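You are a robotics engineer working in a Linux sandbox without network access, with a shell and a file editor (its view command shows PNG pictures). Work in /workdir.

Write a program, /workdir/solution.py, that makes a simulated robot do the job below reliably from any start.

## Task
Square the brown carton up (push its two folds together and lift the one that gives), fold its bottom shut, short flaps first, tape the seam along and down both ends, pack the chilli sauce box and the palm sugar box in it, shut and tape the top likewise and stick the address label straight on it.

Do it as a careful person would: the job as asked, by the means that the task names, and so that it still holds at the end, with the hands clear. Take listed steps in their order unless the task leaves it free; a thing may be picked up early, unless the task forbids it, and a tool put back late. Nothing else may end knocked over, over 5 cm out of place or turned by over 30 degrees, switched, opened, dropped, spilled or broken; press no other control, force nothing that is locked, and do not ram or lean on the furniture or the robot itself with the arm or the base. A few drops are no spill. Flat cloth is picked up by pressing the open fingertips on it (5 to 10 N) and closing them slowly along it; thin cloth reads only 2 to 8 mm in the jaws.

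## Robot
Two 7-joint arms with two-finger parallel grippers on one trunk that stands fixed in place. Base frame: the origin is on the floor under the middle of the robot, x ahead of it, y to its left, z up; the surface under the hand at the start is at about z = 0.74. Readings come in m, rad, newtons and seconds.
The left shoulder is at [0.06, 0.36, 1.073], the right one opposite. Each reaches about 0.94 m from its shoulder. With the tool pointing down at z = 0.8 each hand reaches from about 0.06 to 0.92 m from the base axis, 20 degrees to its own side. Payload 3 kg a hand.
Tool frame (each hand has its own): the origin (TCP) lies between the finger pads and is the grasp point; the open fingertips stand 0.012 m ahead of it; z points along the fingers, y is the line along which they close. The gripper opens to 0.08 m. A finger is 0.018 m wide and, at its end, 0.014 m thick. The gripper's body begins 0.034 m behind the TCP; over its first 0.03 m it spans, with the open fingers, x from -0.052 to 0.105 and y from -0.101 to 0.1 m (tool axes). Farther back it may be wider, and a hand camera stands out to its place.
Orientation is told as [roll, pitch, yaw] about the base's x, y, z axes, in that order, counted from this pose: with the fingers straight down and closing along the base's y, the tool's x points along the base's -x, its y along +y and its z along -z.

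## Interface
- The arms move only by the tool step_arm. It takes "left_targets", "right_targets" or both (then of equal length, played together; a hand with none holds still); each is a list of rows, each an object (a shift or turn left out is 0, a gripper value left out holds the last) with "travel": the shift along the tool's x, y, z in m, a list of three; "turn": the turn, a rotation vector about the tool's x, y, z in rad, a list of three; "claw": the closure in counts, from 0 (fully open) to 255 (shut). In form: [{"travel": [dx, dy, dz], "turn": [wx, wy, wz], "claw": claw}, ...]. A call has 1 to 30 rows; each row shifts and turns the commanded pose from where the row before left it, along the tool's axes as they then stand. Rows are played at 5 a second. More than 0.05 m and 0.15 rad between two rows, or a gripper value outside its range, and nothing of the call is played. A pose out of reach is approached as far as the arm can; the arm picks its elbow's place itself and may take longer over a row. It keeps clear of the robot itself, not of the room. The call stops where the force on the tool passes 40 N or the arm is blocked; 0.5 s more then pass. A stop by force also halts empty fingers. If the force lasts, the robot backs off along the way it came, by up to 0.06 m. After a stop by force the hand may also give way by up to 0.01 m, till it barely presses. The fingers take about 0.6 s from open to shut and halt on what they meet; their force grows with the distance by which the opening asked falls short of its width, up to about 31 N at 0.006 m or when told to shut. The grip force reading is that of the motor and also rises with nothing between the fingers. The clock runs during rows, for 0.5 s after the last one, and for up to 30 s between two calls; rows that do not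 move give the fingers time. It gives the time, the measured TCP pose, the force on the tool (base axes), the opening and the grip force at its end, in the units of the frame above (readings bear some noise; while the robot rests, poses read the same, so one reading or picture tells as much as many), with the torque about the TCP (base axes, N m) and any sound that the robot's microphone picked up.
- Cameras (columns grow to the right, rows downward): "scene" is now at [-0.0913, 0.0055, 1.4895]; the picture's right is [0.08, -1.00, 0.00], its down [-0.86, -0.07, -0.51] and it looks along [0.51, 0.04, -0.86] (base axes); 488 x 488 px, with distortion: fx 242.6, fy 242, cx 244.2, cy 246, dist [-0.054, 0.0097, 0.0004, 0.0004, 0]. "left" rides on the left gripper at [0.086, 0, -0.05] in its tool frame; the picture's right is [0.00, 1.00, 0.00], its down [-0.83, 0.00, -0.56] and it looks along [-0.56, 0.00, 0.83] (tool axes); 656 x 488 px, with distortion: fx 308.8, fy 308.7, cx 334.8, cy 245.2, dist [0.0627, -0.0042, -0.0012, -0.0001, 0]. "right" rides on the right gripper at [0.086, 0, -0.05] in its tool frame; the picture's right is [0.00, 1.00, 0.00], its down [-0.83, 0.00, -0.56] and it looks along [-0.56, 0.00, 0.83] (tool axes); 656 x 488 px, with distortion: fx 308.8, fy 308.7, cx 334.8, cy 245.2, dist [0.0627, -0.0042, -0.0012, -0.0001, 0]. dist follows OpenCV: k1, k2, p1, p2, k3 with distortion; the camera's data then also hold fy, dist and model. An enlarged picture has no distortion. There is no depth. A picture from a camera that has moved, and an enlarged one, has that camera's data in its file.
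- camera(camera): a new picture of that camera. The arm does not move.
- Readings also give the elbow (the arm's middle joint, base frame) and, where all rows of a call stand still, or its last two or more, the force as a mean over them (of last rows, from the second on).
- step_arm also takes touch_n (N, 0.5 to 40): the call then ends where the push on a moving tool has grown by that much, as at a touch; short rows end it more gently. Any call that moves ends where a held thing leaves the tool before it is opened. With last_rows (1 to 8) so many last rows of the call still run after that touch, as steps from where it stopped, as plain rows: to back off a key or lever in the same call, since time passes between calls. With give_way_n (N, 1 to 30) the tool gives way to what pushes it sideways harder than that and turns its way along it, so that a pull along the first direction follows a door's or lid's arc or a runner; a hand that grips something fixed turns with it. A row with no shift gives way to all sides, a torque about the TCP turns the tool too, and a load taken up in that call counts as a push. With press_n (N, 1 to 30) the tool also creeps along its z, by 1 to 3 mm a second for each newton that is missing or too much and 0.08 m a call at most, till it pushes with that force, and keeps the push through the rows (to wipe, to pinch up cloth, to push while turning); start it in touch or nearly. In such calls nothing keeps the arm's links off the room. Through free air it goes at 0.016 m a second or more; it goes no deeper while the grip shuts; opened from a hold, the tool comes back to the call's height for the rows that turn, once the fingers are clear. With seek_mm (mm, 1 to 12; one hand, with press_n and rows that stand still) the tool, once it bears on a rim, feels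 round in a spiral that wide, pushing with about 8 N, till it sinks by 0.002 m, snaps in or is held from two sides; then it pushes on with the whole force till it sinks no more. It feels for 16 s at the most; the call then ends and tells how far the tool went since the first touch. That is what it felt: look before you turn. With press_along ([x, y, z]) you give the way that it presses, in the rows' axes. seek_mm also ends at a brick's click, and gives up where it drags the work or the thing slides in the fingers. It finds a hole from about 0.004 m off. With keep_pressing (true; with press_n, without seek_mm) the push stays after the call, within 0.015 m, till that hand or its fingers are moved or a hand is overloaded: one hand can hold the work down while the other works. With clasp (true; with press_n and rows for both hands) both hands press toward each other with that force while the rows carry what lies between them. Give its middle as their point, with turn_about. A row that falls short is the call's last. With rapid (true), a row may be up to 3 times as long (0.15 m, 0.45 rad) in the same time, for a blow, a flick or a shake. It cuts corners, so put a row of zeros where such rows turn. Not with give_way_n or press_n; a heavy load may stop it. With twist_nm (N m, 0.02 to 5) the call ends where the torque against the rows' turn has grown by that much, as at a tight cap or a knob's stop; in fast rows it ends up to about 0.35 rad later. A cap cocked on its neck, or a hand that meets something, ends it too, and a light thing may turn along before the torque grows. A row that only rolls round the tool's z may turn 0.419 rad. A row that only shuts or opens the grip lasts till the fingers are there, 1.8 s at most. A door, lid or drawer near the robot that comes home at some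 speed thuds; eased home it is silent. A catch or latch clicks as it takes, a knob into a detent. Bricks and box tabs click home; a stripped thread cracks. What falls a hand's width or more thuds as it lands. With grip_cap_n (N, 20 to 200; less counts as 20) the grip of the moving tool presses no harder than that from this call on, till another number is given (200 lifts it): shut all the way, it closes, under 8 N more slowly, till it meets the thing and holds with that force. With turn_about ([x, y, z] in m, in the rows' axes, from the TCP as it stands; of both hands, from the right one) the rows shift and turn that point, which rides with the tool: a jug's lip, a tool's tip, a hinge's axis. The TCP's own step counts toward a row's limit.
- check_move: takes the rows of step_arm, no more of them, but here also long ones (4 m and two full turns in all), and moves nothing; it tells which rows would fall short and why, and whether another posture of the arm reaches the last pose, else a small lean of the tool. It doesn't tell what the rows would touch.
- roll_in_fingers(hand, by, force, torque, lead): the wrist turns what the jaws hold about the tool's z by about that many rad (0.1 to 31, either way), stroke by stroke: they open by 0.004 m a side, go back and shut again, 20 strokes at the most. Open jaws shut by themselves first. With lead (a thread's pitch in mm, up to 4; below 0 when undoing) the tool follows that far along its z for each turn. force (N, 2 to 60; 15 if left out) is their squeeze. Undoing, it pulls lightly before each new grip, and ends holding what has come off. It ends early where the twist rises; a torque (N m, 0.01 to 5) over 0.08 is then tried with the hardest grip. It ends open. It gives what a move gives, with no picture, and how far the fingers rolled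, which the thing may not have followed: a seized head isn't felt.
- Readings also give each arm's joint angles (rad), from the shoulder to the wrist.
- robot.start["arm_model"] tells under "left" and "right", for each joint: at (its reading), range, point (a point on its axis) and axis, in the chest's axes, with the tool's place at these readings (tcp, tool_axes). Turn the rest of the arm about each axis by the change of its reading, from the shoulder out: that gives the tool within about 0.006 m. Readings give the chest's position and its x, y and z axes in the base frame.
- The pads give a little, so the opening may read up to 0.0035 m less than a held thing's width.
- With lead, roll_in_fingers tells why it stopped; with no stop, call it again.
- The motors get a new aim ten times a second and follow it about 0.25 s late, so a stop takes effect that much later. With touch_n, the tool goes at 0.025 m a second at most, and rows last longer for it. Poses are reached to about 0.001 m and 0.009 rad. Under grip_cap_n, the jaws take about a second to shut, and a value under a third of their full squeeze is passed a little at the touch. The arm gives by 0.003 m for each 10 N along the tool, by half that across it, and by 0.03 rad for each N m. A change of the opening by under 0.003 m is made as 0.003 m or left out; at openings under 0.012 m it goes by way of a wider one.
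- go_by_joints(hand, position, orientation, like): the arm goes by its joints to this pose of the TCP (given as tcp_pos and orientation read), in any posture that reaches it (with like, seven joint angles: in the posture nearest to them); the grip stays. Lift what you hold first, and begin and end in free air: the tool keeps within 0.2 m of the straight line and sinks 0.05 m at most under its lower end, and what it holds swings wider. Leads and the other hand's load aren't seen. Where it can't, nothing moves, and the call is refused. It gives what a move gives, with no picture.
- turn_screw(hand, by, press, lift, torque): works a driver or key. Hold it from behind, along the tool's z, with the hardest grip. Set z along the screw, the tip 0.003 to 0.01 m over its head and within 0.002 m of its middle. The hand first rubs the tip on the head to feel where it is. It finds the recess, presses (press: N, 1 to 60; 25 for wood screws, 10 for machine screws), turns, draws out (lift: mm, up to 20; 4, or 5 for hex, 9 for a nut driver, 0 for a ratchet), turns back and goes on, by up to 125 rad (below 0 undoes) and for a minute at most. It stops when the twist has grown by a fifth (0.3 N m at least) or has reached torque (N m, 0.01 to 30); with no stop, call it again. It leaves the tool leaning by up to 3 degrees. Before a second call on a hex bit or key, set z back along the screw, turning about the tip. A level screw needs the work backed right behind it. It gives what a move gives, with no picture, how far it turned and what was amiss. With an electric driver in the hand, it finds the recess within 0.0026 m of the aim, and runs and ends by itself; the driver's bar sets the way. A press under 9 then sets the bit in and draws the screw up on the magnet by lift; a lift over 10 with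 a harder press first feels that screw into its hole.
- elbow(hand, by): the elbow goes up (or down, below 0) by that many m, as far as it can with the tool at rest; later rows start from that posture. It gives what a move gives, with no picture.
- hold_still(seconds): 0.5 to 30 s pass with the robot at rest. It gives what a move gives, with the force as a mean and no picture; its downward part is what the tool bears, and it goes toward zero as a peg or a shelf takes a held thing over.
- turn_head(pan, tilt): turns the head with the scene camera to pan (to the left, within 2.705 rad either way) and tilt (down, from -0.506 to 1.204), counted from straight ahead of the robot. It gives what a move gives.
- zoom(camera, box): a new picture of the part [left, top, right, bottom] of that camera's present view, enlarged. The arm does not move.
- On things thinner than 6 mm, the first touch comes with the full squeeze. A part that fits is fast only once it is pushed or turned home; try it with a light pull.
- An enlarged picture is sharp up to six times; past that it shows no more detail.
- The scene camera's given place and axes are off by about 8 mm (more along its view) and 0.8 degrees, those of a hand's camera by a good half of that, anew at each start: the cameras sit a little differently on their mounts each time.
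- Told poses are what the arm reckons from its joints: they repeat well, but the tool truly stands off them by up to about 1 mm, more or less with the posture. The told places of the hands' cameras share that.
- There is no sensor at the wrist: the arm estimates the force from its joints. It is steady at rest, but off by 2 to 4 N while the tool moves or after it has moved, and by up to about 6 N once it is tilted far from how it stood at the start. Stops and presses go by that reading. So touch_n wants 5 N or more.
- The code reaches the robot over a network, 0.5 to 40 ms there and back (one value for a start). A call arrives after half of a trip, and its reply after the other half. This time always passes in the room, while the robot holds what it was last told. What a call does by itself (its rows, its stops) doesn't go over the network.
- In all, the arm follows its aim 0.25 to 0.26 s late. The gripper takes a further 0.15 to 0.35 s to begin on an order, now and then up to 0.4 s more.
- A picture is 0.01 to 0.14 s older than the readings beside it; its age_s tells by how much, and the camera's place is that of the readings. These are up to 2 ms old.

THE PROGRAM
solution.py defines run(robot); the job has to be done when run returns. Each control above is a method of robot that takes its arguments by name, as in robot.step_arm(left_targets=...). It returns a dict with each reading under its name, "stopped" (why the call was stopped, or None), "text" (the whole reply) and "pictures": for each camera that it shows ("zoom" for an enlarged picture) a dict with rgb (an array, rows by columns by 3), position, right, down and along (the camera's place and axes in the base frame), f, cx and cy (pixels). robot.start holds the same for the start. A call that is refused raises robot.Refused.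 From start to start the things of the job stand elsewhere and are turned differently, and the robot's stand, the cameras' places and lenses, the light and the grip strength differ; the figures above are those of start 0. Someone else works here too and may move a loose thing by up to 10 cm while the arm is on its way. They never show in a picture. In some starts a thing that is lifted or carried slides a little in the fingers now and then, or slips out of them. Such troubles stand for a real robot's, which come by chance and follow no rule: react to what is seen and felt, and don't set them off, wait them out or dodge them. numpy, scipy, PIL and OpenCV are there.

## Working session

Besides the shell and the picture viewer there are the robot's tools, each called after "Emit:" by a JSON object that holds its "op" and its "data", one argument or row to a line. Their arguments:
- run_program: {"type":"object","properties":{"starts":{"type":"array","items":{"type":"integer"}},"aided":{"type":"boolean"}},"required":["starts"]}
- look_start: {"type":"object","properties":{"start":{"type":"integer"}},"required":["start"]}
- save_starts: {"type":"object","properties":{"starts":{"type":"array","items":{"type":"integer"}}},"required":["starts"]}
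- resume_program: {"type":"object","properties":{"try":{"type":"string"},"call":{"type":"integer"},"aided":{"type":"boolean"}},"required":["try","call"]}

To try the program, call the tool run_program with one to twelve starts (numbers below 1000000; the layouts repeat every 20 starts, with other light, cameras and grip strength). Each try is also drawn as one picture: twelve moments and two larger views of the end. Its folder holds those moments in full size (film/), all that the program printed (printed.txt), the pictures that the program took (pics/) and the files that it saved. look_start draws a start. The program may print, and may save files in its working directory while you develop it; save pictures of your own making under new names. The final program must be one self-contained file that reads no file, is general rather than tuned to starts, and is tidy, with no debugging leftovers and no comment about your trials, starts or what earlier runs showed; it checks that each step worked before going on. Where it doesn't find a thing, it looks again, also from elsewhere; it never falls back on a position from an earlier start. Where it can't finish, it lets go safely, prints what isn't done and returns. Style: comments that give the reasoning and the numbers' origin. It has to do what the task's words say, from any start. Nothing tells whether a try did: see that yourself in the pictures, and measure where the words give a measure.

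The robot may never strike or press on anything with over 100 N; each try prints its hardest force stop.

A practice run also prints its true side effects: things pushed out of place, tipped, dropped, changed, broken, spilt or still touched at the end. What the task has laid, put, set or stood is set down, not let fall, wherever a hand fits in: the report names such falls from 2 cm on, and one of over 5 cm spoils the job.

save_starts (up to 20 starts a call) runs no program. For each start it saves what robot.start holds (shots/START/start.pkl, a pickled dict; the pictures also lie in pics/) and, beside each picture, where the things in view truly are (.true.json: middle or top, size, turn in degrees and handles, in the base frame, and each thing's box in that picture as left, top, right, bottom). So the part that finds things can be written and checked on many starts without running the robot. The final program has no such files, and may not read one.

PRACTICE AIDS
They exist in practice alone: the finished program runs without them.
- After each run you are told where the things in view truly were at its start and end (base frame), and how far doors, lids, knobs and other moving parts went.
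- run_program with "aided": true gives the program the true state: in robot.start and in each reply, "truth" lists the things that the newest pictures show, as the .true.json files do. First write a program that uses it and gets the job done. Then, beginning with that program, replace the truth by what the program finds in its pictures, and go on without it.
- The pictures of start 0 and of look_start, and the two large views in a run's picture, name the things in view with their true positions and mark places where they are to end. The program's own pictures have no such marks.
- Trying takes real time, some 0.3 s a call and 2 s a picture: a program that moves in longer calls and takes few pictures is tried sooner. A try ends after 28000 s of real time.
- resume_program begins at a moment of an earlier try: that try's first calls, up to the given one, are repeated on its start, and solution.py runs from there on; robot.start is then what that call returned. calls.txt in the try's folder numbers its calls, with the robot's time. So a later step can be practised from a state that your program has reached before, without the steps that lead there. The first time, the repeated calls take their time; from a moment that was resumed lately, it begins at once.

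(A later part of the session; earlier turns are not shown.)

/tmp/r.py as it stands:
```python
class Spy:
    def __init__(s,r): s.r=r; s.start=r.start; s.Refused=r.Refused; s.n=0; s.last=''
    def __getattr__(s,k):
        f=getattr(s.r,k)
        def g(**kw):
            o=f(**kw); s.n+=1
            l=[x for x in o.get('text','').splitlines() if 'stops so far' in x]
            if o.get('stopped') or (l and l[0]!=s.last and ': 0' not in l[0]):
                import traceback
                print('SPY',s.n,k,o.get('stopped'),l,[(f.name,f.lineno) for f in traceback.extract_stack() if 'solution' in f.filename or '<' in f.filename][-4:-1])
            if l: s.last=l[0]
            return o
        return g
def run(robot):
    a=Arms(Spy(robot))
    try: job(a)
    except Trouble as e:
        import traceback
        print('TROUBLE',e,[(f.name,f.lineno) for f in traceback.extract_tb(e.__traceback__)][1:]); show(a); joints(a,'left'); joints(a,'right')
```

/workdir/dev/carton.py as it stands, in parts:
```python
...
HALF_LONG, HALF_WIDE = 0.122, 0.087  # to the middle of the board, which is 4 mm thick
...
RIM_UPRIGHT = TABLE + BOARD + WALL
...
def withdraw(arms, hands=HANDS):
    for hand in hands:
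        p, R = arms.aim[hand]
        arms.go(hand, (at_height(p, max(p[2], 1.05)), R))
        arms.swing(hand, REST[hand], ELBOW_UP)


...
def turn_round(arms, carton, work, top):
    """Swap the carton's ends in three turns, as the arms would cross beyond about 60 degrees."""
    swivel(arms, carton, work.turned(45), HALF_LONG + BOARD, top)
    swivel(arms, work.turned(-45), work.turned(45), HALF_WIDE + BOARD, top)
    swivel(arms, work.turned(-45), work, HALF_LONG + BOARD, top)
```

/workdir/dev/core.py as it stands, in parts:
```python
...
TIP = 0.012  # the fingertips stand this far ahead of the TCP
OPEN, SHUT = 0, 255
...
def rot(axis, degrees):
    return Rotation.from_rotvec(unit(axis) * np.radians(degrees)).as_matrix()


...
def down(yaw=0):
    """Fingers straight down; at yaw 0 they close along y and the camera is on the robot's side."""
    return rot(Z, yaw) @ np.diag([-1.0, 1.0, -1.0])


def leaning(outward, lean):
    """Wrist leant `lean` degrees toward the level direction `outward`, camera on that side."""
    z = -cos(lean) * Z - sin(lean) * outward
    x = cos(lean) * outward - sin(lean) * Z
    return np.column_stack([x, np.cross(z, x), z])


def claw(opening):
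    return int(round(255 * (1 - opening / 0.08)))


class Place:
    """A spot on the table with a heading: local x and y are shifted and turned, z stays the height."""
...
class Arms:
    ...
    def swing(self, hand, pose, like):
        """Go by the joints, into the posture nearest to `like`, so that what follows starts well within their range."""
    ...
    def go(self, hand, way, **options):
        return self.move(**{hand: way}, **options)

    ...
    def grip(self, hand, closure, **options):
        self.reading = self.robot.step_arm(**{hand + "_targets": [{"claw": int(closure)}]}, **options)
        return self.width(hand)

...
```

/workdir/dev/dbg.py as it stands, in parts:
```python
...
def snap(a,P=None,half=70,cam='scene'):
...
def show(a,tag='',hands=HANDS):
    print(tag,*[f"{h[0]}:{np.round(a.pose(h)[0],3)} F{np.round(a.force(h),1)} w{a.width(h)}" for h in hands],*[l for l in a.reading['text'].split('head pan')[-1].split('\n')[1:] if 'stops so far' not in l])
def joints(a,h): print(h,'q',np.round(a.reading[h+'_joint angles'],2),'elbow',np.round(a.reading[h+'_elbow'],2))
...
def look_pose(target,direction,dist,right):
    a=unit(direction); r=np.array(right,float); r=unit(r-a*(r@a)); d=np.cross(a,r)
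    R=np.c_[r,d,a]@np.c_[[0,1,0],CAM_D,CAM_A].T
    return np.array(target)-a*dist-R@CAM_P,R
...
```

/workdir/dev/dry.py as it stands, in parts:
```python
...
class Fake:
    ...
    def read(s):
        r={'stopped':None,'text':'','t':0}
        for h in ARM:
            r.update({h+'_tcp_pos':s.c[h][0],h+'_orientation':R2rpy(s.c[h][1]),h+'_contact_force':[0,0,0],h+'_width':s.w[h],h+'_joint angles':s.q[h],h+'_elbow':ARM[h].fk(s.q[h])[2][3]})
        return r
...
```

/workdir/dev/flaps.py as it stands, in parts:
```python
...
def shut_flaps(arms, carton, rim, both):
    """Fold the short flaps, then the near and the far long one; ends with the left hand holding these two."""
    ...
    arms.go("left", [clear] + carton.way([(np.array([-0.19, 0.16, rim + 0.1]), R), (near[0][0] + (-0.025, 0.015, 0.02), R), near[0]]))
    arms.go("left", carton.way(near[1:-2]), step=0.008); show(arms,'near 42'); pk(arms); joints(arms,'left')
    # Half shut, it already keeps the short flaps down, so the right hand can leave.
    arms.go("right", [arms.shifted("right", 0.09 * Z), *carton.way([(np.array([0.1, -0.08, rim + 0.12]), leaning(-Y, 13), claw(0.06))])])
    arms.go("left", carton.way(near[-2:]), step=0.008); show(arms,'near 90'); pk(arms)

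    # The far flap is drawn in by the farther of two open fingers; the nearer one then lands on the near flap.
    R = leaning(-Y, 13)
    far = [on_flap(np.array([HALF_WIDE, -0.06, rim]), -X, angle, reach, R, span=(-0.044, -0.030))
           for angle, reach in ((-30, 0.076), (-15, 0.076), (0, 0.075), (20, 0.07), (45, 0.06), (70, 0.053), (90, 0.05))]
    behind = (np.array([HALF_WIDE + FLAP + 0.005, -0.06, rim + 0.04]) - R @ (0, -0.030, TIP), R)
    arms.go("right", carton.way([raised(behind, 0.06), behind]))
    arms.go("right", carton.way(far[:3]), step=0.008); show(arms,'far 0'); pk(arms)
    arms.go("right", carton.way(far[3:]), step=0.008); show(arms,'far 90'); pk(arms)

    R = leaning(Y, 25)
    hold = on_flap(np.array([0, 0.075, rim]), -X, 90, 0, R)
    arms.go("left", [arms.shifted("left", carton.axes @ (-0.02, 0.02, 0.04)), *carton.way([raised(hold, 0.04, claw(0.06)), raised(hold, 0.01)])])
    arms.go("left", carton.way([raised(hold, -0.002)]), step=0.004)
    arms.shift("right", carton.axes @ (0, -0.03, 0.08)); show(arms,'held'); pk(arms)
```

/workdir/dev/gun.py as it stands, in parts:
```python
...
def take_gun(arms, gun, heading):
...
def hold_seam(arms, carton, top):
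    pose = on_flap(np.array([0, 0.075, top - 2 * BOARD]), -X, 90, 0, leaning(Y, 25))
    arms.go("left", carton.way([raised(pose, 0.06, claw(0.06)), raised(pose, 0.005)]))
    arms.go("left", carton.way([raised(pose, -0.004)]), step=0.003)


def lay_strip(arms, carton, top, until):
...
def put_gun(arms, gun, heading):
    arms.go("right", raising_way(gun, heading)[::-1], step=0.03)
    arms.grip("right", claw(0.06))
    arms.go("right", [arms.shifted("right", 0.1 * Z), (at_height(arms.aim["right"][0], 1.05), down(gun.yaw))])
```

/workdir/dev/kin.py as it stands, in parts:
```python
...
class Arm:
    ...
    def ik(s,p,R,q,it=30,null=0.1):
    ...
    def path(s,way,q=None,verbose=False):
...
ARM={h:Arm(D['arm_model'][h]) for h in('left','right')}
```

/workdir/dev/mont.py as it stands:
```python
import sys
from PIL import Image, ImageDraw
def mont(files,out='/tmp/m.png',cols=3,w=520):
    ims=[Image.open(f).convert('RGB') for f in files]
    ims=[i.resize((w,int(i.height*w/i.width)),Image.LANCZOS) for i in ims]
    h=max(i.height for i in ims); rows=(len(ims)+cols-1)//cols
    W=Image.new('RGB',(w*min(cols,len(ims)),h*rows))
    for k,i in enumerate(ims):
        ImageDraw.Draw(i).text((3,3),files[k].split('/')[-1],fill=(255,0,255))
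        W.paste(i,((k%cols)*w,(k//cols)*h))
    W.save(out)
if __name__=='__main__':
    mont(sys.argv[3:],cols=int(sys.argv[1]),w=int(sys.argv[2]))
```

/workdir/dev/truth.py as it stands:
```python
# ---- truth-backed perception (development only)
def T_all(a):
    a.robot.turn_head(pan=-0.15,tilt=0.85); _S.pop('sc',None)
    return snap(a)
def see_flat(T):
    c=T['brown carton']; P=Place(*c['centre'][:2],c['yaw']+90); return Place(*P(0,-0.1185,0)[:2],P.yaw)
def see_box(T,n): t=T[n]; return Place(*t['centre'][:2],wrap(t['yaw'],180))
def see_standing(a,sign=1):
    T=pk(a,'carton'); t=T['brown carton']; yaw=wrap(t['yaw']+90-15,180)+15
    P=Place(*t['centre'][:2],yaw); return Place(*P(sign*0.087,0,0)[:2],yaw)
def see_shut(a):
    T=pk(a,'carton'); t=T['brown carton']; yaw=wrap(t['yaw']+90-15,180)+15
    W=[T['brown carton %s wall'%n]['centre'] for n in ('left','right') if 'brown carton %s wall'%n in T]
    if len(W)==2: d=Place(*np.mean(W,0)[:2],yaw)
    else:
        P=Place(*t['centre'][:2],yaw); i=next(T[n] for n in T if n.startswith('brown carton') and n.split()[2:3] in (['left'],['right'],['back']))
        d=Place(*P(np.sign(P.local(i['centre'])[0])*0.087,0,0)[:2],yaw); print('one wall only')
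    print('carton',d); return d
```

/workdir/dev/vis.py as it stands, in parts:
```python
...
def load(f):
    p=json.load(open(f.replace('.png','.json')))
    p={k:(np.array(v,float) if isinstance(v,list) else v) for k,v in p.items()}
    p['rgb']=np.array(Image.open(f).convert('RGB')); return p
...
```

```bash
cd /workdir/dev; python3 - <<'EOF'
s=open('flaps.py').read()
s=s.replace("np.array([0, 0.075, rim])","np.array([0, 0.095, rim])").replace("leaning(Y, 25)","leaning(Y, 20)").replace("np.array([HALF_WIDE, -0.06, rim])","np.array([HALF_WIDE, -0.075, rim])").replace("FLAP + 0.005, -0.06,","FLAP + 0.005, -0.075,")
open('flaps.py','w').write(s)
s=open('gun.py').read()
s=s.replace("leaning(Y, 25)","leaning(Y, 20)").replace("np.array([0, 0.075, top","np.array([0, 0.095, top")
open('gun.py','w').write(s)
EOF
cat > /tmp/x.py <<'EOF'
def job(a):
    work=Place(0.53,-0.08,15); top=0.847; gun=Place(0.695,-0.485,22)
    withdraw(a); T=T_all(a); c=see_shut(a); g=see_box(T,'red tape gun'); print(g)
    shut_flaps(a,c,RIM_UPRIGHT,True)
    c=see_shut(a)
    take_gun(a,gun,c.yaw)
    lay_strip(a,c,top,0.112)
    put_gun(a,gun,c.yaw)
    withdraw(a); c=see_shut(a)
    a.go('right',look_pose(c(0,-0.124,0.82), c.axes@(0,0.7,-0.7), 0.25, c.axes@-X)); snap(a,cam='right')
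    withdraw(a,['right'])
EOF
./mk.sh core.py dbg.py truth.py boxes.py carton.py flaps.py gun.py /tmp/r.py /tmp/x.py
```

```text
622 /workdir/solution.py
```

Emit:
{"op": "resume_program", "data": {
  "try": "066_start21",
  "call": 239,
  "aided": true
}}

```text
start 21: the program ran to its end; ended at 513 s after 66 calls; force stops 0; side effects: none; picture: runs/071_start21/film.png
truly, at the start (base frame, m): brown carton middle [0.568, -0.043, 0.742], turned -82.0 degrees; chilli sauce box middle [0.486, 0.154, 0.775], turned 1.0 degrees; brown carton inside top [0.524, -0.049, 0.828], turned -82.0 degrees; palm sugar box middle [0.529, 0.325, 0.765], turned 56.0 degrees; address label middle [0.673, 0.227, 0.815], turned -98.0 degrees; label feeder middle [0.699, 0.223, 0.777], turned -98.0 degrees; brown carton back wall middle [0.592, -0.211, 0.752], turned to 178.0 degrees (shut 90.0, open 0.0); brown carton back top flap middle [0.685, -0.198, 0.752], turned to 0.0 degrees (shut 90.0, open 0.0); brown carton front top flap middle [0.661, -0.029, 0.742], turned to 0.0 degrees (shut 90.0, open 0.0); brown carton left wall middle [0.564, -0.008, 0.749], turned to 2.0 degrees (shut 90.0, open 0.0); brown carton left top flap middle [0.653, 0.005, 0.749], turned to 0.0 degrees (shut 90.0, open 0.0); brown carton back bottom flap middle [0.499, -0.224, 0.752], turned to 0.0 degrees (shut 90.0, open 0.0); leaflet middle [0.899, -0.094, 0.873], turned -103.0 degrees; brown carton front bottom flap middle [0.476, -0.056, 0.742], turned to 0.0 degrees (shut 90.0, open 0.0); brown carton left bottom flap middle [0.474, -0.02, 0.749], turned to 0.0 degrees (shut 90.0, open 0.0); jar lid middle [0.615, 0.67, 0.755], turned -90.0 degrees
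truly, at the end (base frame, m): brown carton middle [0.455, -0.104, 0.792], turned 103.0 degrees; chilli sauce box middle [0.597, -0.091, 0.782], turned -76.0 degrees; palm sugar box middle [0.511, -0.115, 0.772], turned 104.0 degrees; address label middle [0.673, 0.227, 0.815], turned -98.0 degrees; red tape gun middle [0.699, -0.486, 0.769], turned 22.0 degrees; brown carton right wall middle [0.511, 0.037, 0.792], turned to 87.7 degrees (shut 90.0, open 0.0); brown carton right top flap middle [0.523, -0.004, 0.839], turned to 89.8 degrees (shut 90.0, open 0.0); label feeder middle [0.699, 0.223, 0.777], turned -98.0 degrees; brown carton left top flap middle [0.555, -0.158, 0.839], turned to 89.8 degrees (shut 90.0, open 0.0); brown carton left wall middle [0.567, -0.2, 0.792], turned to 87.7 degrees (shut 90.0, open 0.0)
truly, parts that move: brown carton back wall turns from 90 (shut) to 0 (open) degrees: 178 at the start, 92.3 to 178 on the way, 92.3 at the end; brown carton back top flap turns from 90 (shut) to 0 (open) degrees: 0 at the start, -42.8 to 90.1 on the way, 90.1 at the end; brown carton front top flap turns from 90 (shut) to 0 (open) degrees: 0 at the start, -45.3 to 90.1 on the way, 90.1 at the end; brown carton left wall turns from 90 (shut) to 0 (open) degrees: 2 at the start, 2 to 87.8 on the way, 87.7 at the end; brown carton left top flap turns from 90 (shut) to 0 (open) degrees: 0 at the start, 0 to 89.8 on the way, 89.8 at the end; brown carton back bottom flap turns from 90 (shut) to 0 (open) degrees: 0 at the start, 0 to 0 on the way, 0 at the end; brown carton front bottom flap turns from 90 (shut) to 0 (open) degrees: 0 at the start, 0 to 90 on the way, 90 at the end; brown carton left bottom flap turns from 90 (shut) to 0 (open) degrees: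 0 at the start, 0 to 89.7 on the way, 89.7 at the end
0.0795, 14.0 deg)
(0.6980, -0.4850, 22.0 deg)
35 l:[0.516 0.036 0.877] F[-1.9  4.2 10.1] w0.0 r:[ 0.58  -0.116  0.914] F[-1.  -5.3  0.2] w0.0799
 bato=-43 frbo=90 frto=-43 lebo=90 leto=30 lewa=88 ribo=90 rito=29 [0.451, -0.103, 0.792] 104.0 90
shorts l:[0.518 0.023 0.856] F[ 0.4 -0.1  0.1] w0.0 r:[ 0.57  -0.072  0.854] F[ 0.2 -4.6  7.1] w0.0799
 bato=-43 frbo=90 frto=-43 leto=89 lewa=88 ribo=90 rito=89 [0.451, -0.103, 0.792] 104.0 90
left q [ 1.3   0.54 -0.82  2.34  2.14  1.09 -2.5 ] elbow [0.17 0.17 1.32]
right q [ 0.63  0.44 -0.11  2.09  0.08  0.62 -2.92] elbow [ 0.23 -0.25  1.32]
near 42 l:[ 0.451 -0.02   0.905] F[-3.  -2.3  2.1] w0.0 r:[ 0.57  -0.071  0.854] F[-0.1 -1.5  5.7] w0.0799
 bato=-43 frbo=90 frto=33 leto=90 lewa=88 ribo=90 rito=90 [0.455, -0.104, 0.792] 103.0 90
left q [-0.93 -0.83  1.8   2.43  2.26  0.66 -1.71] elbow [-0.02  0.11  1.27]
near 90 l:[ 0.472 -0.017  0.863] F[ 0.8 -3.7  7.7] w0.0 r:[ 0.651 -0.134  0.963] F[ 0.3 -0.7 -0.3] w0.06
 bato=-43 frto=85 leto=90 lewa=88 ribo=90 rito=89 [0.455, -0.104, 0.792] 103.0 90
far 0 l:[ 0.472 -0.017  0.862] F[ 2.  -2.2  7.1] w0.0 r:[ 0.612 -0.141  0.929] F[ 1.3 -0.8 -0.7] w0.0605
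 frto=86 leto=90 lewa=88 ribo=90 rito=89 [0.455, -0.104, 0.792] 103.0 90
far 90 l:[ 0.472 -0.016  0.861] F[ 2.4 -1.6  2.9] w0.0 r:[ 0.554 -0.156  0.861] F[-1.7 -1.8  8.8] w0.0595
 bato=87 frto=87 leto=90 lewa=88 ribo=90 rito=90 [0.455, -0.104, 0.792] 103.0 90
held l:[0.508 0.016 0.861] F[1.5 1.  8. ] w0.06 r:[ 0.561 -0.184  0.938] F[ 0.2 -0.7  1.3] w0.06
 bato=88 frbo=90 frto=88 leto=90 lewa=88 ribo=90 rito=90 [0.455, -0.104, 0.792] 103.0 90
carton bato=88 frbo=90 frto=88 leto=90 lewa=88 ribo=90 rito=90 [0.455, -0.104, 0.792] 103.0 90
carton (0.5390, -0.0815, 13.0 deg)
gripped slant 43.0 handle in tool [ 0.0008 -0.0004  0.0079] F [ 1.2 -1.2  1.2] w 0.0221
up slant 44.5 handle in tool [ 0.0012 -0.0005  0.0085] F [ 0.3 -1.1 -3. ] w 0.0221
right q [-1.88  0.72  1.45  2.39 -1.13  0.11 -2.97] elbow [ 0.07 -0.59  1.3 ]
right q [-1.78  1.62  1.26  2.28 -0.67  0.43 -3.21] elbow [ 0.07 -0.68  1.03]
rip at -0.1345 r:[ 0.615 -0.436  0.89 ] F[-0.1 -8.8 -5.4] w0.0221 heard: rip
on top r:[ 0.565 -0.212  1.099] F[ 1.1 -2.3  6.6] w0.0221
-0.06 r:[ 0.552 -0.155  1.099] F[ 0.3 -3.1  9.9] w0.0221 heard: rip
end r:[0.513 0.013 1.099] F[-0.7 -1.7  8.8] w0.0221 heard: rip, rip, rip
off r:[ 0.596 -0.35   1.114] F[-0.9 -2.4 -4.2] w0.0218 heard: snap
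carton leto=90 lewa=88 rito=90 [0.455, -0.104, 0.792] 103.0 90
carton (0.5390, -0.0815, 13.0 deg)
```

```bash
cd /workdir; ls runs/071_start21/pics | tail -8; rm -f /tmp/m.png; python3 dev/mont.py 2 650 $(ls runs/071_start21/pics/*.png | tail -2)
```

```text
326_zoom.json
326_zoom.png
327_right.json
327_right.png
352_zoom.json
352_zoom.png
354_right.json
354_right.png
```

View /tmp/m.png

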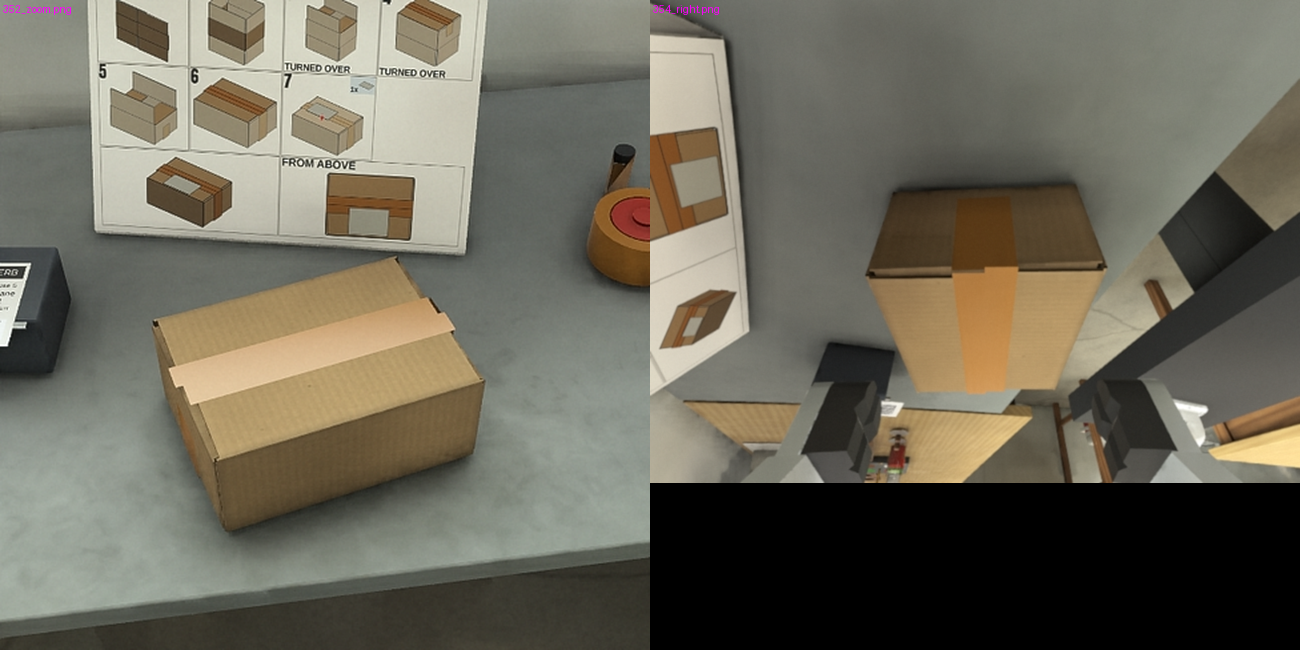

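```bash
cd /workdir/dev; tail -2 ../runs/071_start21/calls.txt; cat > /tmp/x.py <<'EOF'
def job(a):
    work=Place(0.53,-0.08,15); top=0.847; gun=Place(0.699,-0.486,22)
    T=T_all(a); c=see_shut(a)
    turn_round(a,c,work,top)
    c=see_shut(a)
    hold_seam(a,c,top)
    take_gun(a,gun,c.yaw)
    lay_strip(a,c,top,-0.06)
    put_gun(a,gun,c.yaw)
    withdraw(a); c=see_shut(a)
    a.go('right',look_pose(c(0,-0.124,0.82), c.axes@(0,0.7,-0.7), 0.25, c.axes@-X)); snap(a,cam='right')
    withdraw(a,['right'])
    L=Place(0.673,0.227,-8)
    a.go('left',look_pose(L(0,0,0.815), L.axes@(0.45,0,-0.9), 0.2, L.axes@-Y)); snap(a,cam='left'); joints(a,'left')
    a.go('left',look_pose(L(-0.03,0,0.815), L.axes@(0,-0.9,-0.3), 0.2, L.axes@-X)); snap(a,cam='left'); joints(a,'left')
    withdraw(a,['left'])
EOF
./mk.sh core.py dbg.py truth.py boxes.py carton.py flaps.py gun.py /tmp/r.py /tmp/x.py
```

```text
304 510.4 s step_arm
305 513.1 s go_by_joints
627 /workdir/solution.py
```

Emit:
{"op": "resume_program", "data": {
  "try": "071_start21",
  "call": 305,
  "aided": true
}}

```text
start 21: the program ran to its end; ended at 570 s after 34 calls; force stops 1, the hardest at 40 N; side effects: kit carton back top is still touched; kit carton front top is still touched; picture: runs/072_start21/film.png
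truly, at the start (base frame, m): brown carton middle [0.568, -0.043, 0.742], turned -82.0 degrees; chilli sauce box middle [0.486, 0.154, 0.775], turned 1.0 degrees; brown carton inside top [0.524, -0.049, 0.828], turned -82.0 degrees; palm sugar box middle [0.529, 0.325, 0.765], turned 56.0 degrees; address label middle [0.673, 0.227, 0.815], turned -98.0 degrees; label feeder middle [0.699, 0.223, 0.777], turned -98.0 degrees; brown carton back wall middle [0.592, -0.211, 0.752], turned to 178.0 degrees (shut 90.0, open 0.0); brown carton back top flap middle [0.685, -0.198, 0.752], turned to 0.0 degrees (shut 90.0, open 0.0); brown carton front top flap middle [0.661, -0.029, 0.742], turned to 0.0 degrees (shut 90.0, open 0.0); brown carton left wall middle [0.564, -0.008, 0.749], turned to 2.0 degrees (shut 90.0, open 0.0); brown carton left top flap middle [0.653, 0.005, 0.749], turned to 0.0 degrees (shut 90.0, open 0.0); brown carton back bottom flap middle [0.499, -0.224, 0.752], turned to 0.0 degrees (shut 90.0, open 0.0); leaflet middle [0.899, -0.094, 0.873], turned -103.0 degrees; brown carton front bottom flap middle [0.476, -0.056, 0.742], turned to 0.0 degrees (shut 90.0, open 0.0); brown carton left bottom flap middle [0.474, -0.02, 0.749], turned to 0.0 degrees (shut 90.0, open 0.0); jar lid middle [0.615, 0.67, 0.755], turned -90.0 degrees
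truly, at the end (base frame, m): brown carton middle [0.616, -0.056, 0.792], turned -78.0 degrees; chilli sauce box middle [0.474, -0.068, 0.782], turned 103.0 degrees; palm sugar box middle [0.56, -0.045, 0.772], turned -77.0 degrees; address label middle [0.673, 0.227, 0.815], turned -98.0 degrees; brown carton left top flap middle [0.516, -0.001, 0.839], turned to 89.7 degrees (shut 90.0, open 0.0); brown carton left wall middle [0.505, 0.041, 0.792], turned to 87.7 degrees (shut 90.0, open 0.0); brown carton front top flap middle [0.574, -0.066, 0.843], turned to 90.0 degrees (shut 90.0, open 0.0); brown carton back top flap middle [0.49, -0.091, 0.843], turned to 90.0 degrees (shut 90.0, open 0.0); brown carton back wall middle [0.448, -0.1, 0.792], turned to 92.3 degrees (shut 90.0, open 0.0); brown carton right top flap middle [0.547, -0.156, 0.839], turned to 89.7 degrees (shut 90.0, open 0.0); brown carton right wall middle [0.558, -0.197, 0.792], turned to 87.7 degrees (shut 90.0, open 0.0); red tape gun middle [0.7, -0.294, 0.773], turned 168.0 degrees; label feeder middle [0.699, 0.223, 0.777], turned -98.0 degrees; leaflet middle [0.899, -0.094, 0.873], turned -104.0 degrees
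truly, parts that move: brown carton back wall turns from 90 (shut) to 0 (open) degrees: 178 at the start, 92.3 to 178 on the way, 92.3 at the end; brown carton back top flap turns from 90 (shut) to 0 (open) degrees: 0 at the start, -42.8 to 90.1 on the way, 90 at the end; brown carton front top flap turns from 90 (shut) to 0 (open) degrees: 0 at the start, -45.3 to 90.1 on the way, 90 at the end; brown carton left wall turns from 90 (shut) to 0 (open) degrees: 2 at the start, 2 to 87.8 on the way, 87.7 at the end; brown carton left top flap turns from 90 (shut) to 0 (open) degrees: 0 at the start, 0 to 89.8 on the way, 89.7 at the end; brown carton back bottom flap turns from 90 (shut) to 0 (open) degrees: 0 at the start, 0 to 90 on the way, 90 at the end; brown carton front bottom flap turns from 90 (shut) to 0 (open) degrees: 0 at the start, 0 to 90 on the way, 90 at the end; brown carton left bottom flap turns from 90 (shut) to 0 (open) degrees: 0 at the start, 0 to 0 on the way, 0 at the end
SPY 1 turn_head None ['stops so far: 1, the hardest at 40 N'] [('run', 604), ('job', 612), ('T_all', 240)]
carton leto=90 lewa=88 rito=90 [0.455, -0.104, 0.792] 103.0 90
carton (0.5390, -0.0815, 13.0 deg)
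clasp l:[0.511 0.052 0.83 ] F[ 0.9  4.7 -1.3] w0.0799 r:[ 0.57  -0.214  0.831] F[ 1.3 -9.1 -0.4] w0.0799
swivelled l:[ 0.414 -0.012  0.83 ] F[-2.4  0.4 -0.9] w0.0799 r:[ 0.648 -0.148  0.832] F[ 2.6 -4.9  1. ] w0.0797
clasp l:[0.582 0.009 0.831] F[3.6 4.2 0.5] w0.0799 r:[ 0.481 -0.167  0.83 ] F[-4.1 -6.1  0.6] w0.0799
swivelled l:[ 0.444 -0.03   0.83 ] F[-2.7  2.4 -1.2] w0.0799 r:[ 0.618 -0.13   0.832] F[ 3.7 -3.7  1.1] w0.0799
clasp l:[0.599 0.039 0.831] F[ 3.   4.6 -0.5] w0.0799 r:[ 0.463 -0.196  0.831] F[-3.9 -5.   0.8] w0.0799
swivelled l:[0.496 0.051 0.831] F[ 0.7  4.6 -0.1] w0.0799 r:[ 0.567 -0.21   0.831] F[ 1.7 -6.7 -0.4] w0.0799
carton babo=90 bato=90 frto=90 leto=90 lewa=88 rito=90 [0.616, -0.057, 0.792] -78.0 90
carton (0.5315, -0.0790, 12.0 deg)
gripped slant 43.2 handle in tool [0.0031 0.0006 0.0039] F [-0.2 -1.7  0.8] w 0.0221
up slant 46.5 handle in tool [ 0.0031 -0.      0.0037] F [ 0.  -0.5 -3.8] w 0.0221
right q [-1.86  0.67  1.42  2.4  -1.11  0.06 -2.95] elbow [ 0.08 -0.58  1.31]
SPY 34 step_arm stopped in row 5 (left hand): the force on the tool passed its limit at 40 N (the readings are from after the stop); the commanded pose is now the measured one ['stops so far: 2, the hardest at 40 N'] [('roll', 562), ('go', 173), ('move', 140)]
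TROUBLE stopped in row 5 (left hand): the force on the tool passed its limit at 40 N (the readings are from after the stop); the commanded pose is now the measured one [('job', 617), ('lay_strip', 565), ('roll', 562), ('go', 173), ('move', 154)]
 l:[0.512 0.018 0.859] F[ 0.3 -2.   1.3] w0.06 r:[ 0.6   -0.427  1.006] F[-0.3 -2.1  0.5] w0.0 heard: rip stopped in row 5 (left hand): the force on the tool passed its limit at 40 N (the readings are from after the stop); the commanded pose is now the measured one
left q [ 1.43  0.49 -0.78  2.23  1.19  0.57 -1.64] elbow [0.15 0.17 1.32]
right q [-1.81  0.86  1.45  2.5  -1.    0.1  -2.85] elbow [ 0.08 -0.62  1.27]
```

View /workdir/runs/072_start21/film.png

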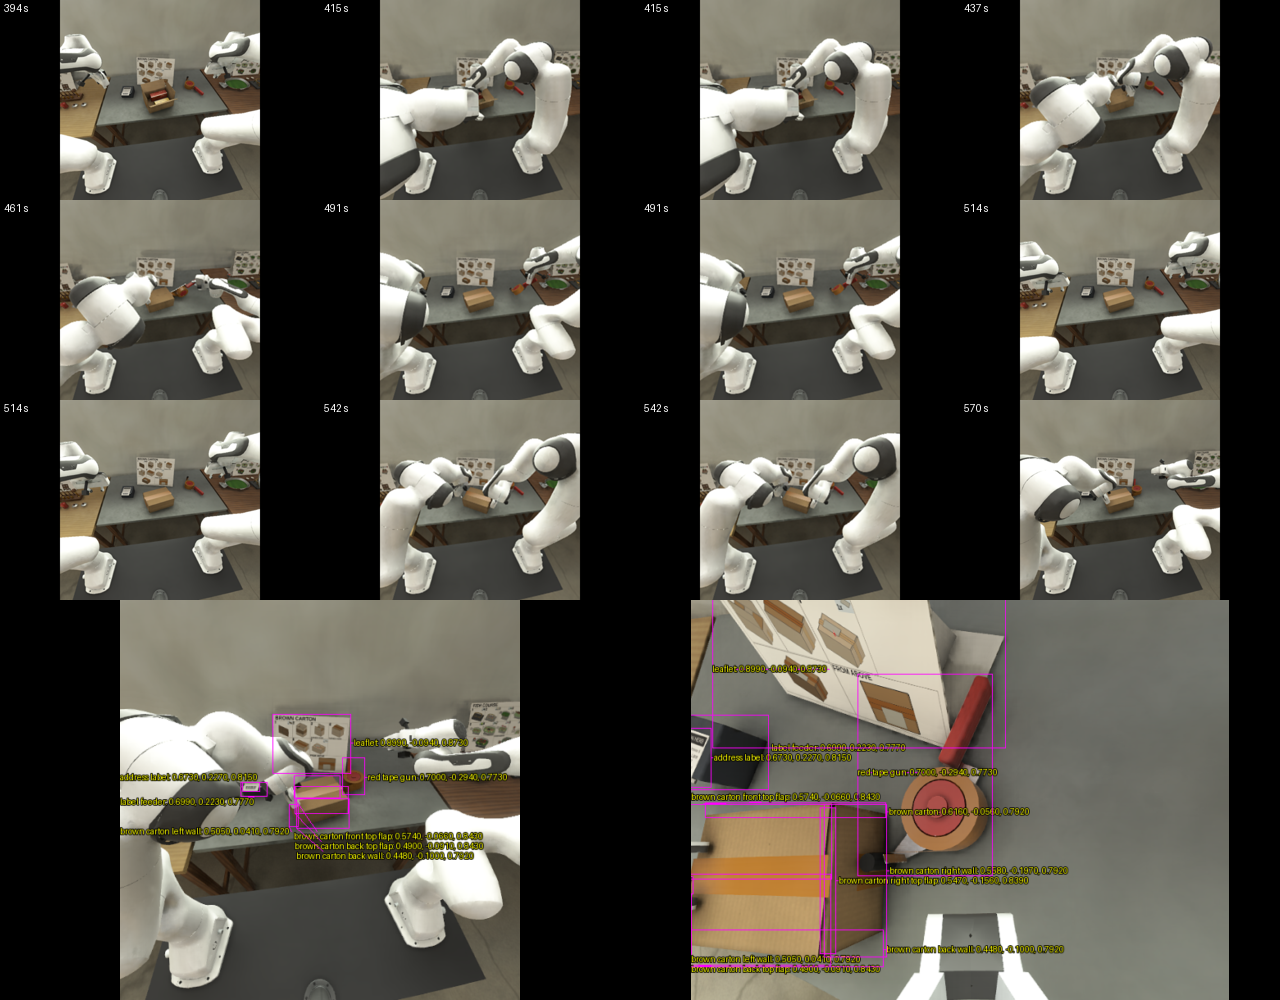

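```bash
cd /workdir; tail -12 runs/072_start21/calls.txt; ls runs/072_start21/film; sed -n 560,566p runs/072_start21/solution.py
```

```text
328 550.0 s step_arm
329 551.2 s step_arm
330 555.5 s step_arm
331 557.0 s step_arm
332 558.6 s step_arm
333 558.6 s zoom
334 558.6 s camera
335 565.1 s step_arm
336 568.5 s step_arm
337 568.5 s zoom
338 568.5 s camera
339 570.0 s step_arm
00_394s.png
01_415s.png
02_415s.png
03_437s.png
04_461s.png
05_491s.png
06_491s.png
07_514s.png
08_514s.png
09_542s.png
10_542s.png
11_570s.png
def lay_strip(arms, carton, top, until):
    def roll(*points, step):
        arms.go("right", [taping_pose(carton, top, *point) for point in points], step=step)

    wall = -(HALF_LONG + BOARD + 0.012)
    roll((wall - 0.03, -0.04, -30), (wall - 0.015, -0.04, -62), step=0.03); joints(arms,'right')
    for y in np.arange(wall - 0.006, wall + 0.012, 0.0015):
```

```bash
cd /workdir/dev; cat > /tmp/x.py <<'EOF'
def job(a):
    L=Place(0.673,0.227,-8)
    a.go('left',look_pose(L(0,0,0.815), L.axes@(0.45,0,-0.9), 0.2, L.axes@-Y)); T=snap(a,cam='left'); joints(a,'left'); print(T.get('address label'),T.get('label feeder'))
    a.go('left',look_pose(L(-0.03,0,0.815), L.axes@(0,-0.9,-0.3), 0.22, L.axes@-X)); snap(a,cam='left'); joints(a,'left')
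    a.robot.zoom(camera='left',box=[170,120,500,365])
    withdraw(a,['left'])
EOF
./mk.sh core.py dbg.py truth.py boxes.py carton.py flaps.py gun.py /tmp/r.py /tmp/x.py
```

```text
617 /workdir/solution.py
```

Emit:
{"op": "resume_program", "data": {
  "try": "071_start21",
  "call": 305,
  "aided": true
}}

```text
start 21: the program ran to its end; ended at 520 s after 3 calls; force stops 0; side effects: none; picture: runs/073_start21/film.png
truly, at the start (base frame, m): brown carton middle [0.568, -0.043, 0.742], turned -82.0 degrees; chilli sauce box middle [0.486, 0.154, 0.775], turned 1.0 degrees; brown carton inside top [0.524, -0.049, 0.828], turned -82.0 degrees; palm sugar box middle [0.529, 0.325, 0.765], turned 56.0 degrees; address label middle [0.673, 0.227, 0.815], turned -98.0 degrees; label feeder middle [0.699, 0.223, 0.777], turned -98.0 degrees; brown carton back wall middle [0.592, -0.211, 0.752], turned to 178.0 degrees (shut 90.0, open 0.0); brown carton back top flap middle [0.685, -0.198, 0.752], turned to 0.0 degrees (shut 90.0, open 0.0); brown carton front top flap middle [0.661, -0.029, 0.742], turned to 0.0 degrees (shut 90.0, open 0.0); brown carton left wall middle [0.564, -0.008, 0.749], turned to 2.0 degrees (shut 90.0, open 0.0); brown carton left top flap middle [0.653, 0.005, 0.749], turned to 0.0 degrees (shut 90.0, open 0.0); brown carton back bottom flap middle [0.499, -0.224, 0.752], turned to 0.0 degrees (shut 90.0, open 0.0); leaflet middle [0.899, -0.094, 0.873], turned -103.0 degrees; brown carton front bottom flap middle [0.476, -0.056, 0.742], turned to 0.0 degrees (shut 90.0, open 0.0); brown carton left bottom flap middle [0.474, -0.02, 0.749], turned to 0.0 degrees (shut 90.0, open 0.0); jar lid middle [0.615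, 0.67, 0.755], turned -90.0 degrees
truly, at the end (base frame, m): brown carton middle [0.455, -0.104, 0.792], turned 103.0 degrees; address label middle [0.673, 0.227, 0.815], turned -98.0 degrees; label feeder middle [0.699, 0.223, 0.777], turned -98.0 degrees; brown carton right wall middle [0.511, 0.037, 0.792], turned to 87.7 degrees (shut 90.0, open 0.0); brown carton right top flap middle [0.523, -0.004, 0.839], turned to 89.8 degrees (shut 90.0, open 0.0); brown carton back top flap middle [0.581, -0.068, 0.843], turned to 90.1 degrees (shut 90.0, open 0.0); brown carton back wall middle [0.623, -0.058, 0.792], turned to 92.3 degrees (shut 90.0, open 0.0); brown carton front top flap middle [0.497, -0.094, 0.843], turned to 90.1 degrees (shut 90.0, open 0.0); brown carton left top flap middle [0.555, -0.158, 0.839], turned to 89.8 degrees (shut 90.0, open 0.0); red tape gun middle [0.699, -0.486, 0.769], turned 22.0 degrees; brown carton left wall middle [0.567, -0.2, 0.792], turned to 87.7 degrees (shut 90.0, open 0.0); jar lid middle [0.615, 0.67, 0.755], turned -90.0 degrees
truly, parts that move: brown carton back wall turns from 90 (shut) to 0 (open) degrees: 178 at the start, 92.3 to 178 on the way, 92.3 at the end; brown carton back top flap turns from 90 (shut) to 0 (open) degrees: 0 at the start, 0 to 90.1 on the way, 90.1 at the end; brown carton front top flap turns from 90 (shut) to 0 (open) degrees: 0 at the start, 0 to 90.1 on the way, 90.1 at the end; brown carton left wall turns from 90 (shut) to 0 (open) degrees: 2 at the start, 2 to 87.7 on the way, 87.7 at the end; brown carton left top flap turns from 90 (shut) to 0 (open) degrees: 0 at the start, 0 to 89.8 on the way, 89.8 at the end; brown carton back bottom flap turns from 90 (shut) to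 0 (open) degrees: 0 at the start, 0 to 0 on the way, 0 at the end; brown carton front bottom flap turns from 90 (shut) to 0 (open) degrees: 0 at the start, 0 to 0 on the way, 0 at the end; brown carton left bottom flap turns from 90 (shut) to 0 (open) degrees: 0 at the start, 0 to 0 on the way, 0 at the end
SPY 1 step_arm None ['stops so far: 1, the hardest at 40 N'] [('job', 612), ('go', 173), ('move', 140)]
left q [ 1.78  1.13 -1.3   2.46  2.85  0.64  1.4 ] elbow [0.08 0.05 1.19]
{'name': 'address label', 'centre': [0.673, 0.227, 0.815], 'size': [0.076, 0.114, 0.0], 'yaw': -98.0, 'tilt': 0, 'foot_top_z': [0.814, 0.816]} {'name': 'label feeder', 'centre': [0.699, 0.223, 0.777], 'size': [0.12, 0.118, 0.075], 'yaw': -98.0, 'tilt': 0, 'foot_top_z': [0.74, 0.815]}
TROUBLE left hand out of reach, approached as far as the arm can: row 1 (row 1: joint 5 at its end (1 is at the shoulder); short by 0.006 m and 0.052 rad) [('job', 613), ('go', 173), ('move', 154)]
 l:[0.59  0.246 0.892] F[ 2.  -1.  -1.8] w0.06 r:[ 0.45 -0.5   1.08] F[ 0.3 -0.1  1.2] w0.06
left q [ 1.82  1.35 -1.31  2.51  2.86  0.82  1.59] elbow [0.06 0.04 1.12]
right q [-0.24 -0.42 -0.1   2.48 -0.04  1.08 -0.31] elbow [ 0.01 -0.36  1.39]
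```

```bash
cd /workdir; rm -f /tmp/m.png; python3 dev/mont.py 2 650 $(ls runs/073_start21/pics/*.png | tail -3)
```

```text
(no output)
```

View /tmp/m.png

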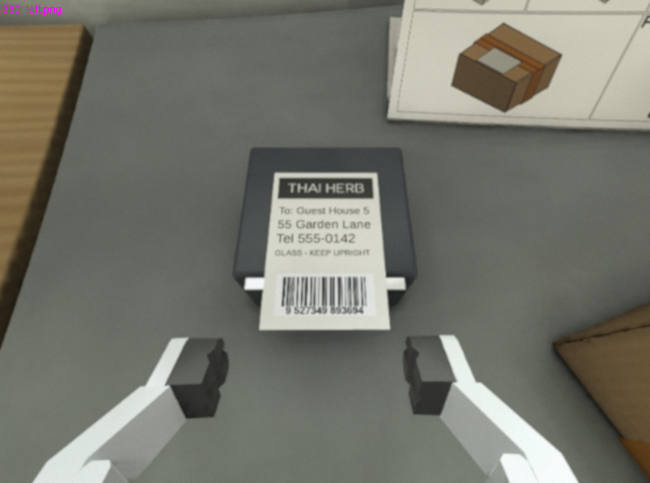

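```bash
cd /workdir/dev; cat > /tmp/k.py <<'EOF'
import sys,runpy,json,glob; sys.path.insert(0,'/workdir/dev')
import numpy as np
from kin import ARM
G=runpy.run_path('/workdir/dev/core.py'); globals().update({k:G[k] for k in('Place','down','rot','X','Y','Z')})
A=ARM['left']
for n in range(20):
    T={t['name']:t for f in glob.glob(f'/workdir/shots/{n}/pics/*.true.json') for t in json.load(open(f))['things']}
    t=T.get('address label') 
    if not t: print(n,'none'); continue
    L=Place(*t['centre'][:2],t['yaw']+90); o=[]
    for p in (35,50):
        R=L.axes@rot(Y,-p)@down(90); P=L(-0.041,0,0.815)-0.012*R[:,2]
        for q0 in ([0.9,0.5,-1.2,2.2,0.9,0.4,-2.2],[-0.9,0.5,0.9,2.2,-0.9,0.4,-0.8],[0,0,0,2.2,0,0.4,-1.57]):
            q,e=A.ik(P,R,np.array(q0,float),it=60,null=0); o.append('%.2f%s'%(q[5],'!' if e>1e-3 else ''))
    print(n,L,o)
EOF
python3 /tmp/k.py
```

```text
0 (0.6460, 0.1990, -26.0 deg) ['0.48', '-0.41', '-0.58', '0.61', '-0.58!', '0.40']
1 (0.6730, 0.2270, -8.0 deg) ['0.30', '-0.41', '-0.48', '0.40', '-0.58!', '0.40!']
2 (0.7900, 0.1300, -20.0 deg) ['0.44', '-0.13', '-0.10', '0.33', '-0.54', '-0.58!']
3 (0.7250, 0.1050, 0.0 deg) ['0.24', '-0.13', '-0.12', '-0.01', '-0.58!', '-0.58!']
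4 (0.7250, 0.1050, 0.0 deg) ['0.24', '-0.13', '-0.12', '-0.01', '-0.58!', '-0.58!']
5 (0.7250, 0.1550, 0.0 deg) ['0.21', '-0.20', '-0.19', '0.10', '-0.58!', '-0.58!']
6 (0.7560, 0.1760, -32.0 deg) ['0.58', '-0.15', '-0.09', '0.60', '-0.48', '0.19']
7 (0.6690, 0.2700, -35.0 deg) ['0.67', '-0.24', '0.09', '0.80', '-0.49', '0.45']
8 (0.6580, 0.2310, 0.0 deg) ['0.20', '-0.41', '-0.43', '0.33', '-0.58!', '0.33']
9 (0.6750, 0.1050, 0.0 deg) ['0.14', '-0.20', '-0.20', '0.05', '-0.58!', '-0.58!']
10 (0.7250, 0.0050, 0.0 deg) ['0.38', '0.04', '0.04', '-0.26', '-0.33', '-0.58']
11 (0.7630, 0.0150, 16.0 deg) ['0.29', '0.92', '0.58', '0.13', '0.95', '0.65']
12 (0.6420, 0.0710, -25.0 deg) ['0.35', '-0.37', '-0.41', '0.41', '-0.58!', '0.37!']
13 (0.6510, 0.1310, 13.0 deg) ['0.16', '0.73', '0.34', '-0.15', '0.86', '0.59']
14 (0.7040, 0.0420, -14.0 deg) ['0.28', '-0.19', '-0.19', '0.15', '-0.58!', '-0.58!']
15 (0.7910, 0.0520, 0.0 deg) ['0.42', '0.06', '0.09', '-0.27', '-0.24', '-0.58']
16 (0.6840, 0.0760, -33.0 deg) ['0.47', '-0.28', '-0.31', '0.51', '-0.58!', '0.26']
17 (0.6400, 0.0070, 17.0 deg) ['0.19', '0.96', '0.60', '0.09', '1.08', '0.80']
18 (0.6250, 0.0550, 7.0 deg) ['0.21', '0.76', '0.39', '-0.19', '-0.58', '0.63']
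19 (0.5560, 0.0160, 4.0 deg) ['0.16', '-0.05', '0.48', '-0.20', '-0.58', '0.74']
```

```bash
cd /workdir/dev; cat > label.py <<'EOF'
# ---------------------------------------------------------------- label
LABEL_HALF = 0.057
LABEL_HEIGHT = 0.815


def label_hand(place, x, z, pitch, *closure):
    """The left hand with its fingertips at (x, z) of `place`, pointing `pitch` ahead of straight down."""
    R = place.axes @ rot(Y, -pitch) @ down(90)
    return (place(x, 0, z) - TIP * R[:, 2], R, *closure)
EOF
cat > /tmp/x.py <<'EOF'
def lk(a,tag):
    show(a,tag,['left']); joints(a,'left'); T=snap(a,cam='left'); t=T.get('address label',{}); print('   ',t.get('centre'),t.get('yaw'),t.get('tilt'),t.get('foot_top_z'))
def job(a):
    L=Place(0.673,0.227,-8); z=0.815; p=45
    a.swing('left',label_hand(L,-0.12,0.93,p),(0.9,0.5,-1.2,2.2,0.9,0.4,-2.2)); joints(a,'left')
    a.go('left',[label_hand(L,-0.075,z+0.015,p,claw(0.036)),label_hand(L,-0.06,z,p)],step=0.02); lk(a,'before')
    a.go('left',label_hand(L,-0.039,z,p),step=0.005); lk(a,'in')
    a.go('left',label_hand(L,-0.039,z+0.003,p,claw(0.02)),step=0.005)
    a.grip('left',SHUT); lk(a,'shut')
    a.go('left',label_hand(L,-0.033,z+0.02,35),step=0.005); lk(a,'up 20')
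    a.go('left',label_hand(L,-0.01,z+0.05,20),step=0.005); lk(a,'up 50')
    a.go('left',label_hand(L,0.03,z+0.09,10),step=0.005); lk(a,'up 90')
    a.go('left',label_hand(L,0.03,z+0.16,10),step=0.005); lk(a,'up 160')
    snap(a,L(0,0,0.9),50)
EOF
./mk.sh core.py dbg.py truth.py boxes.py carton.py flaps.py gun.py label.py /tmp/r.py /tmp/x.py
```

```text
636 /workdir/solution.py
```

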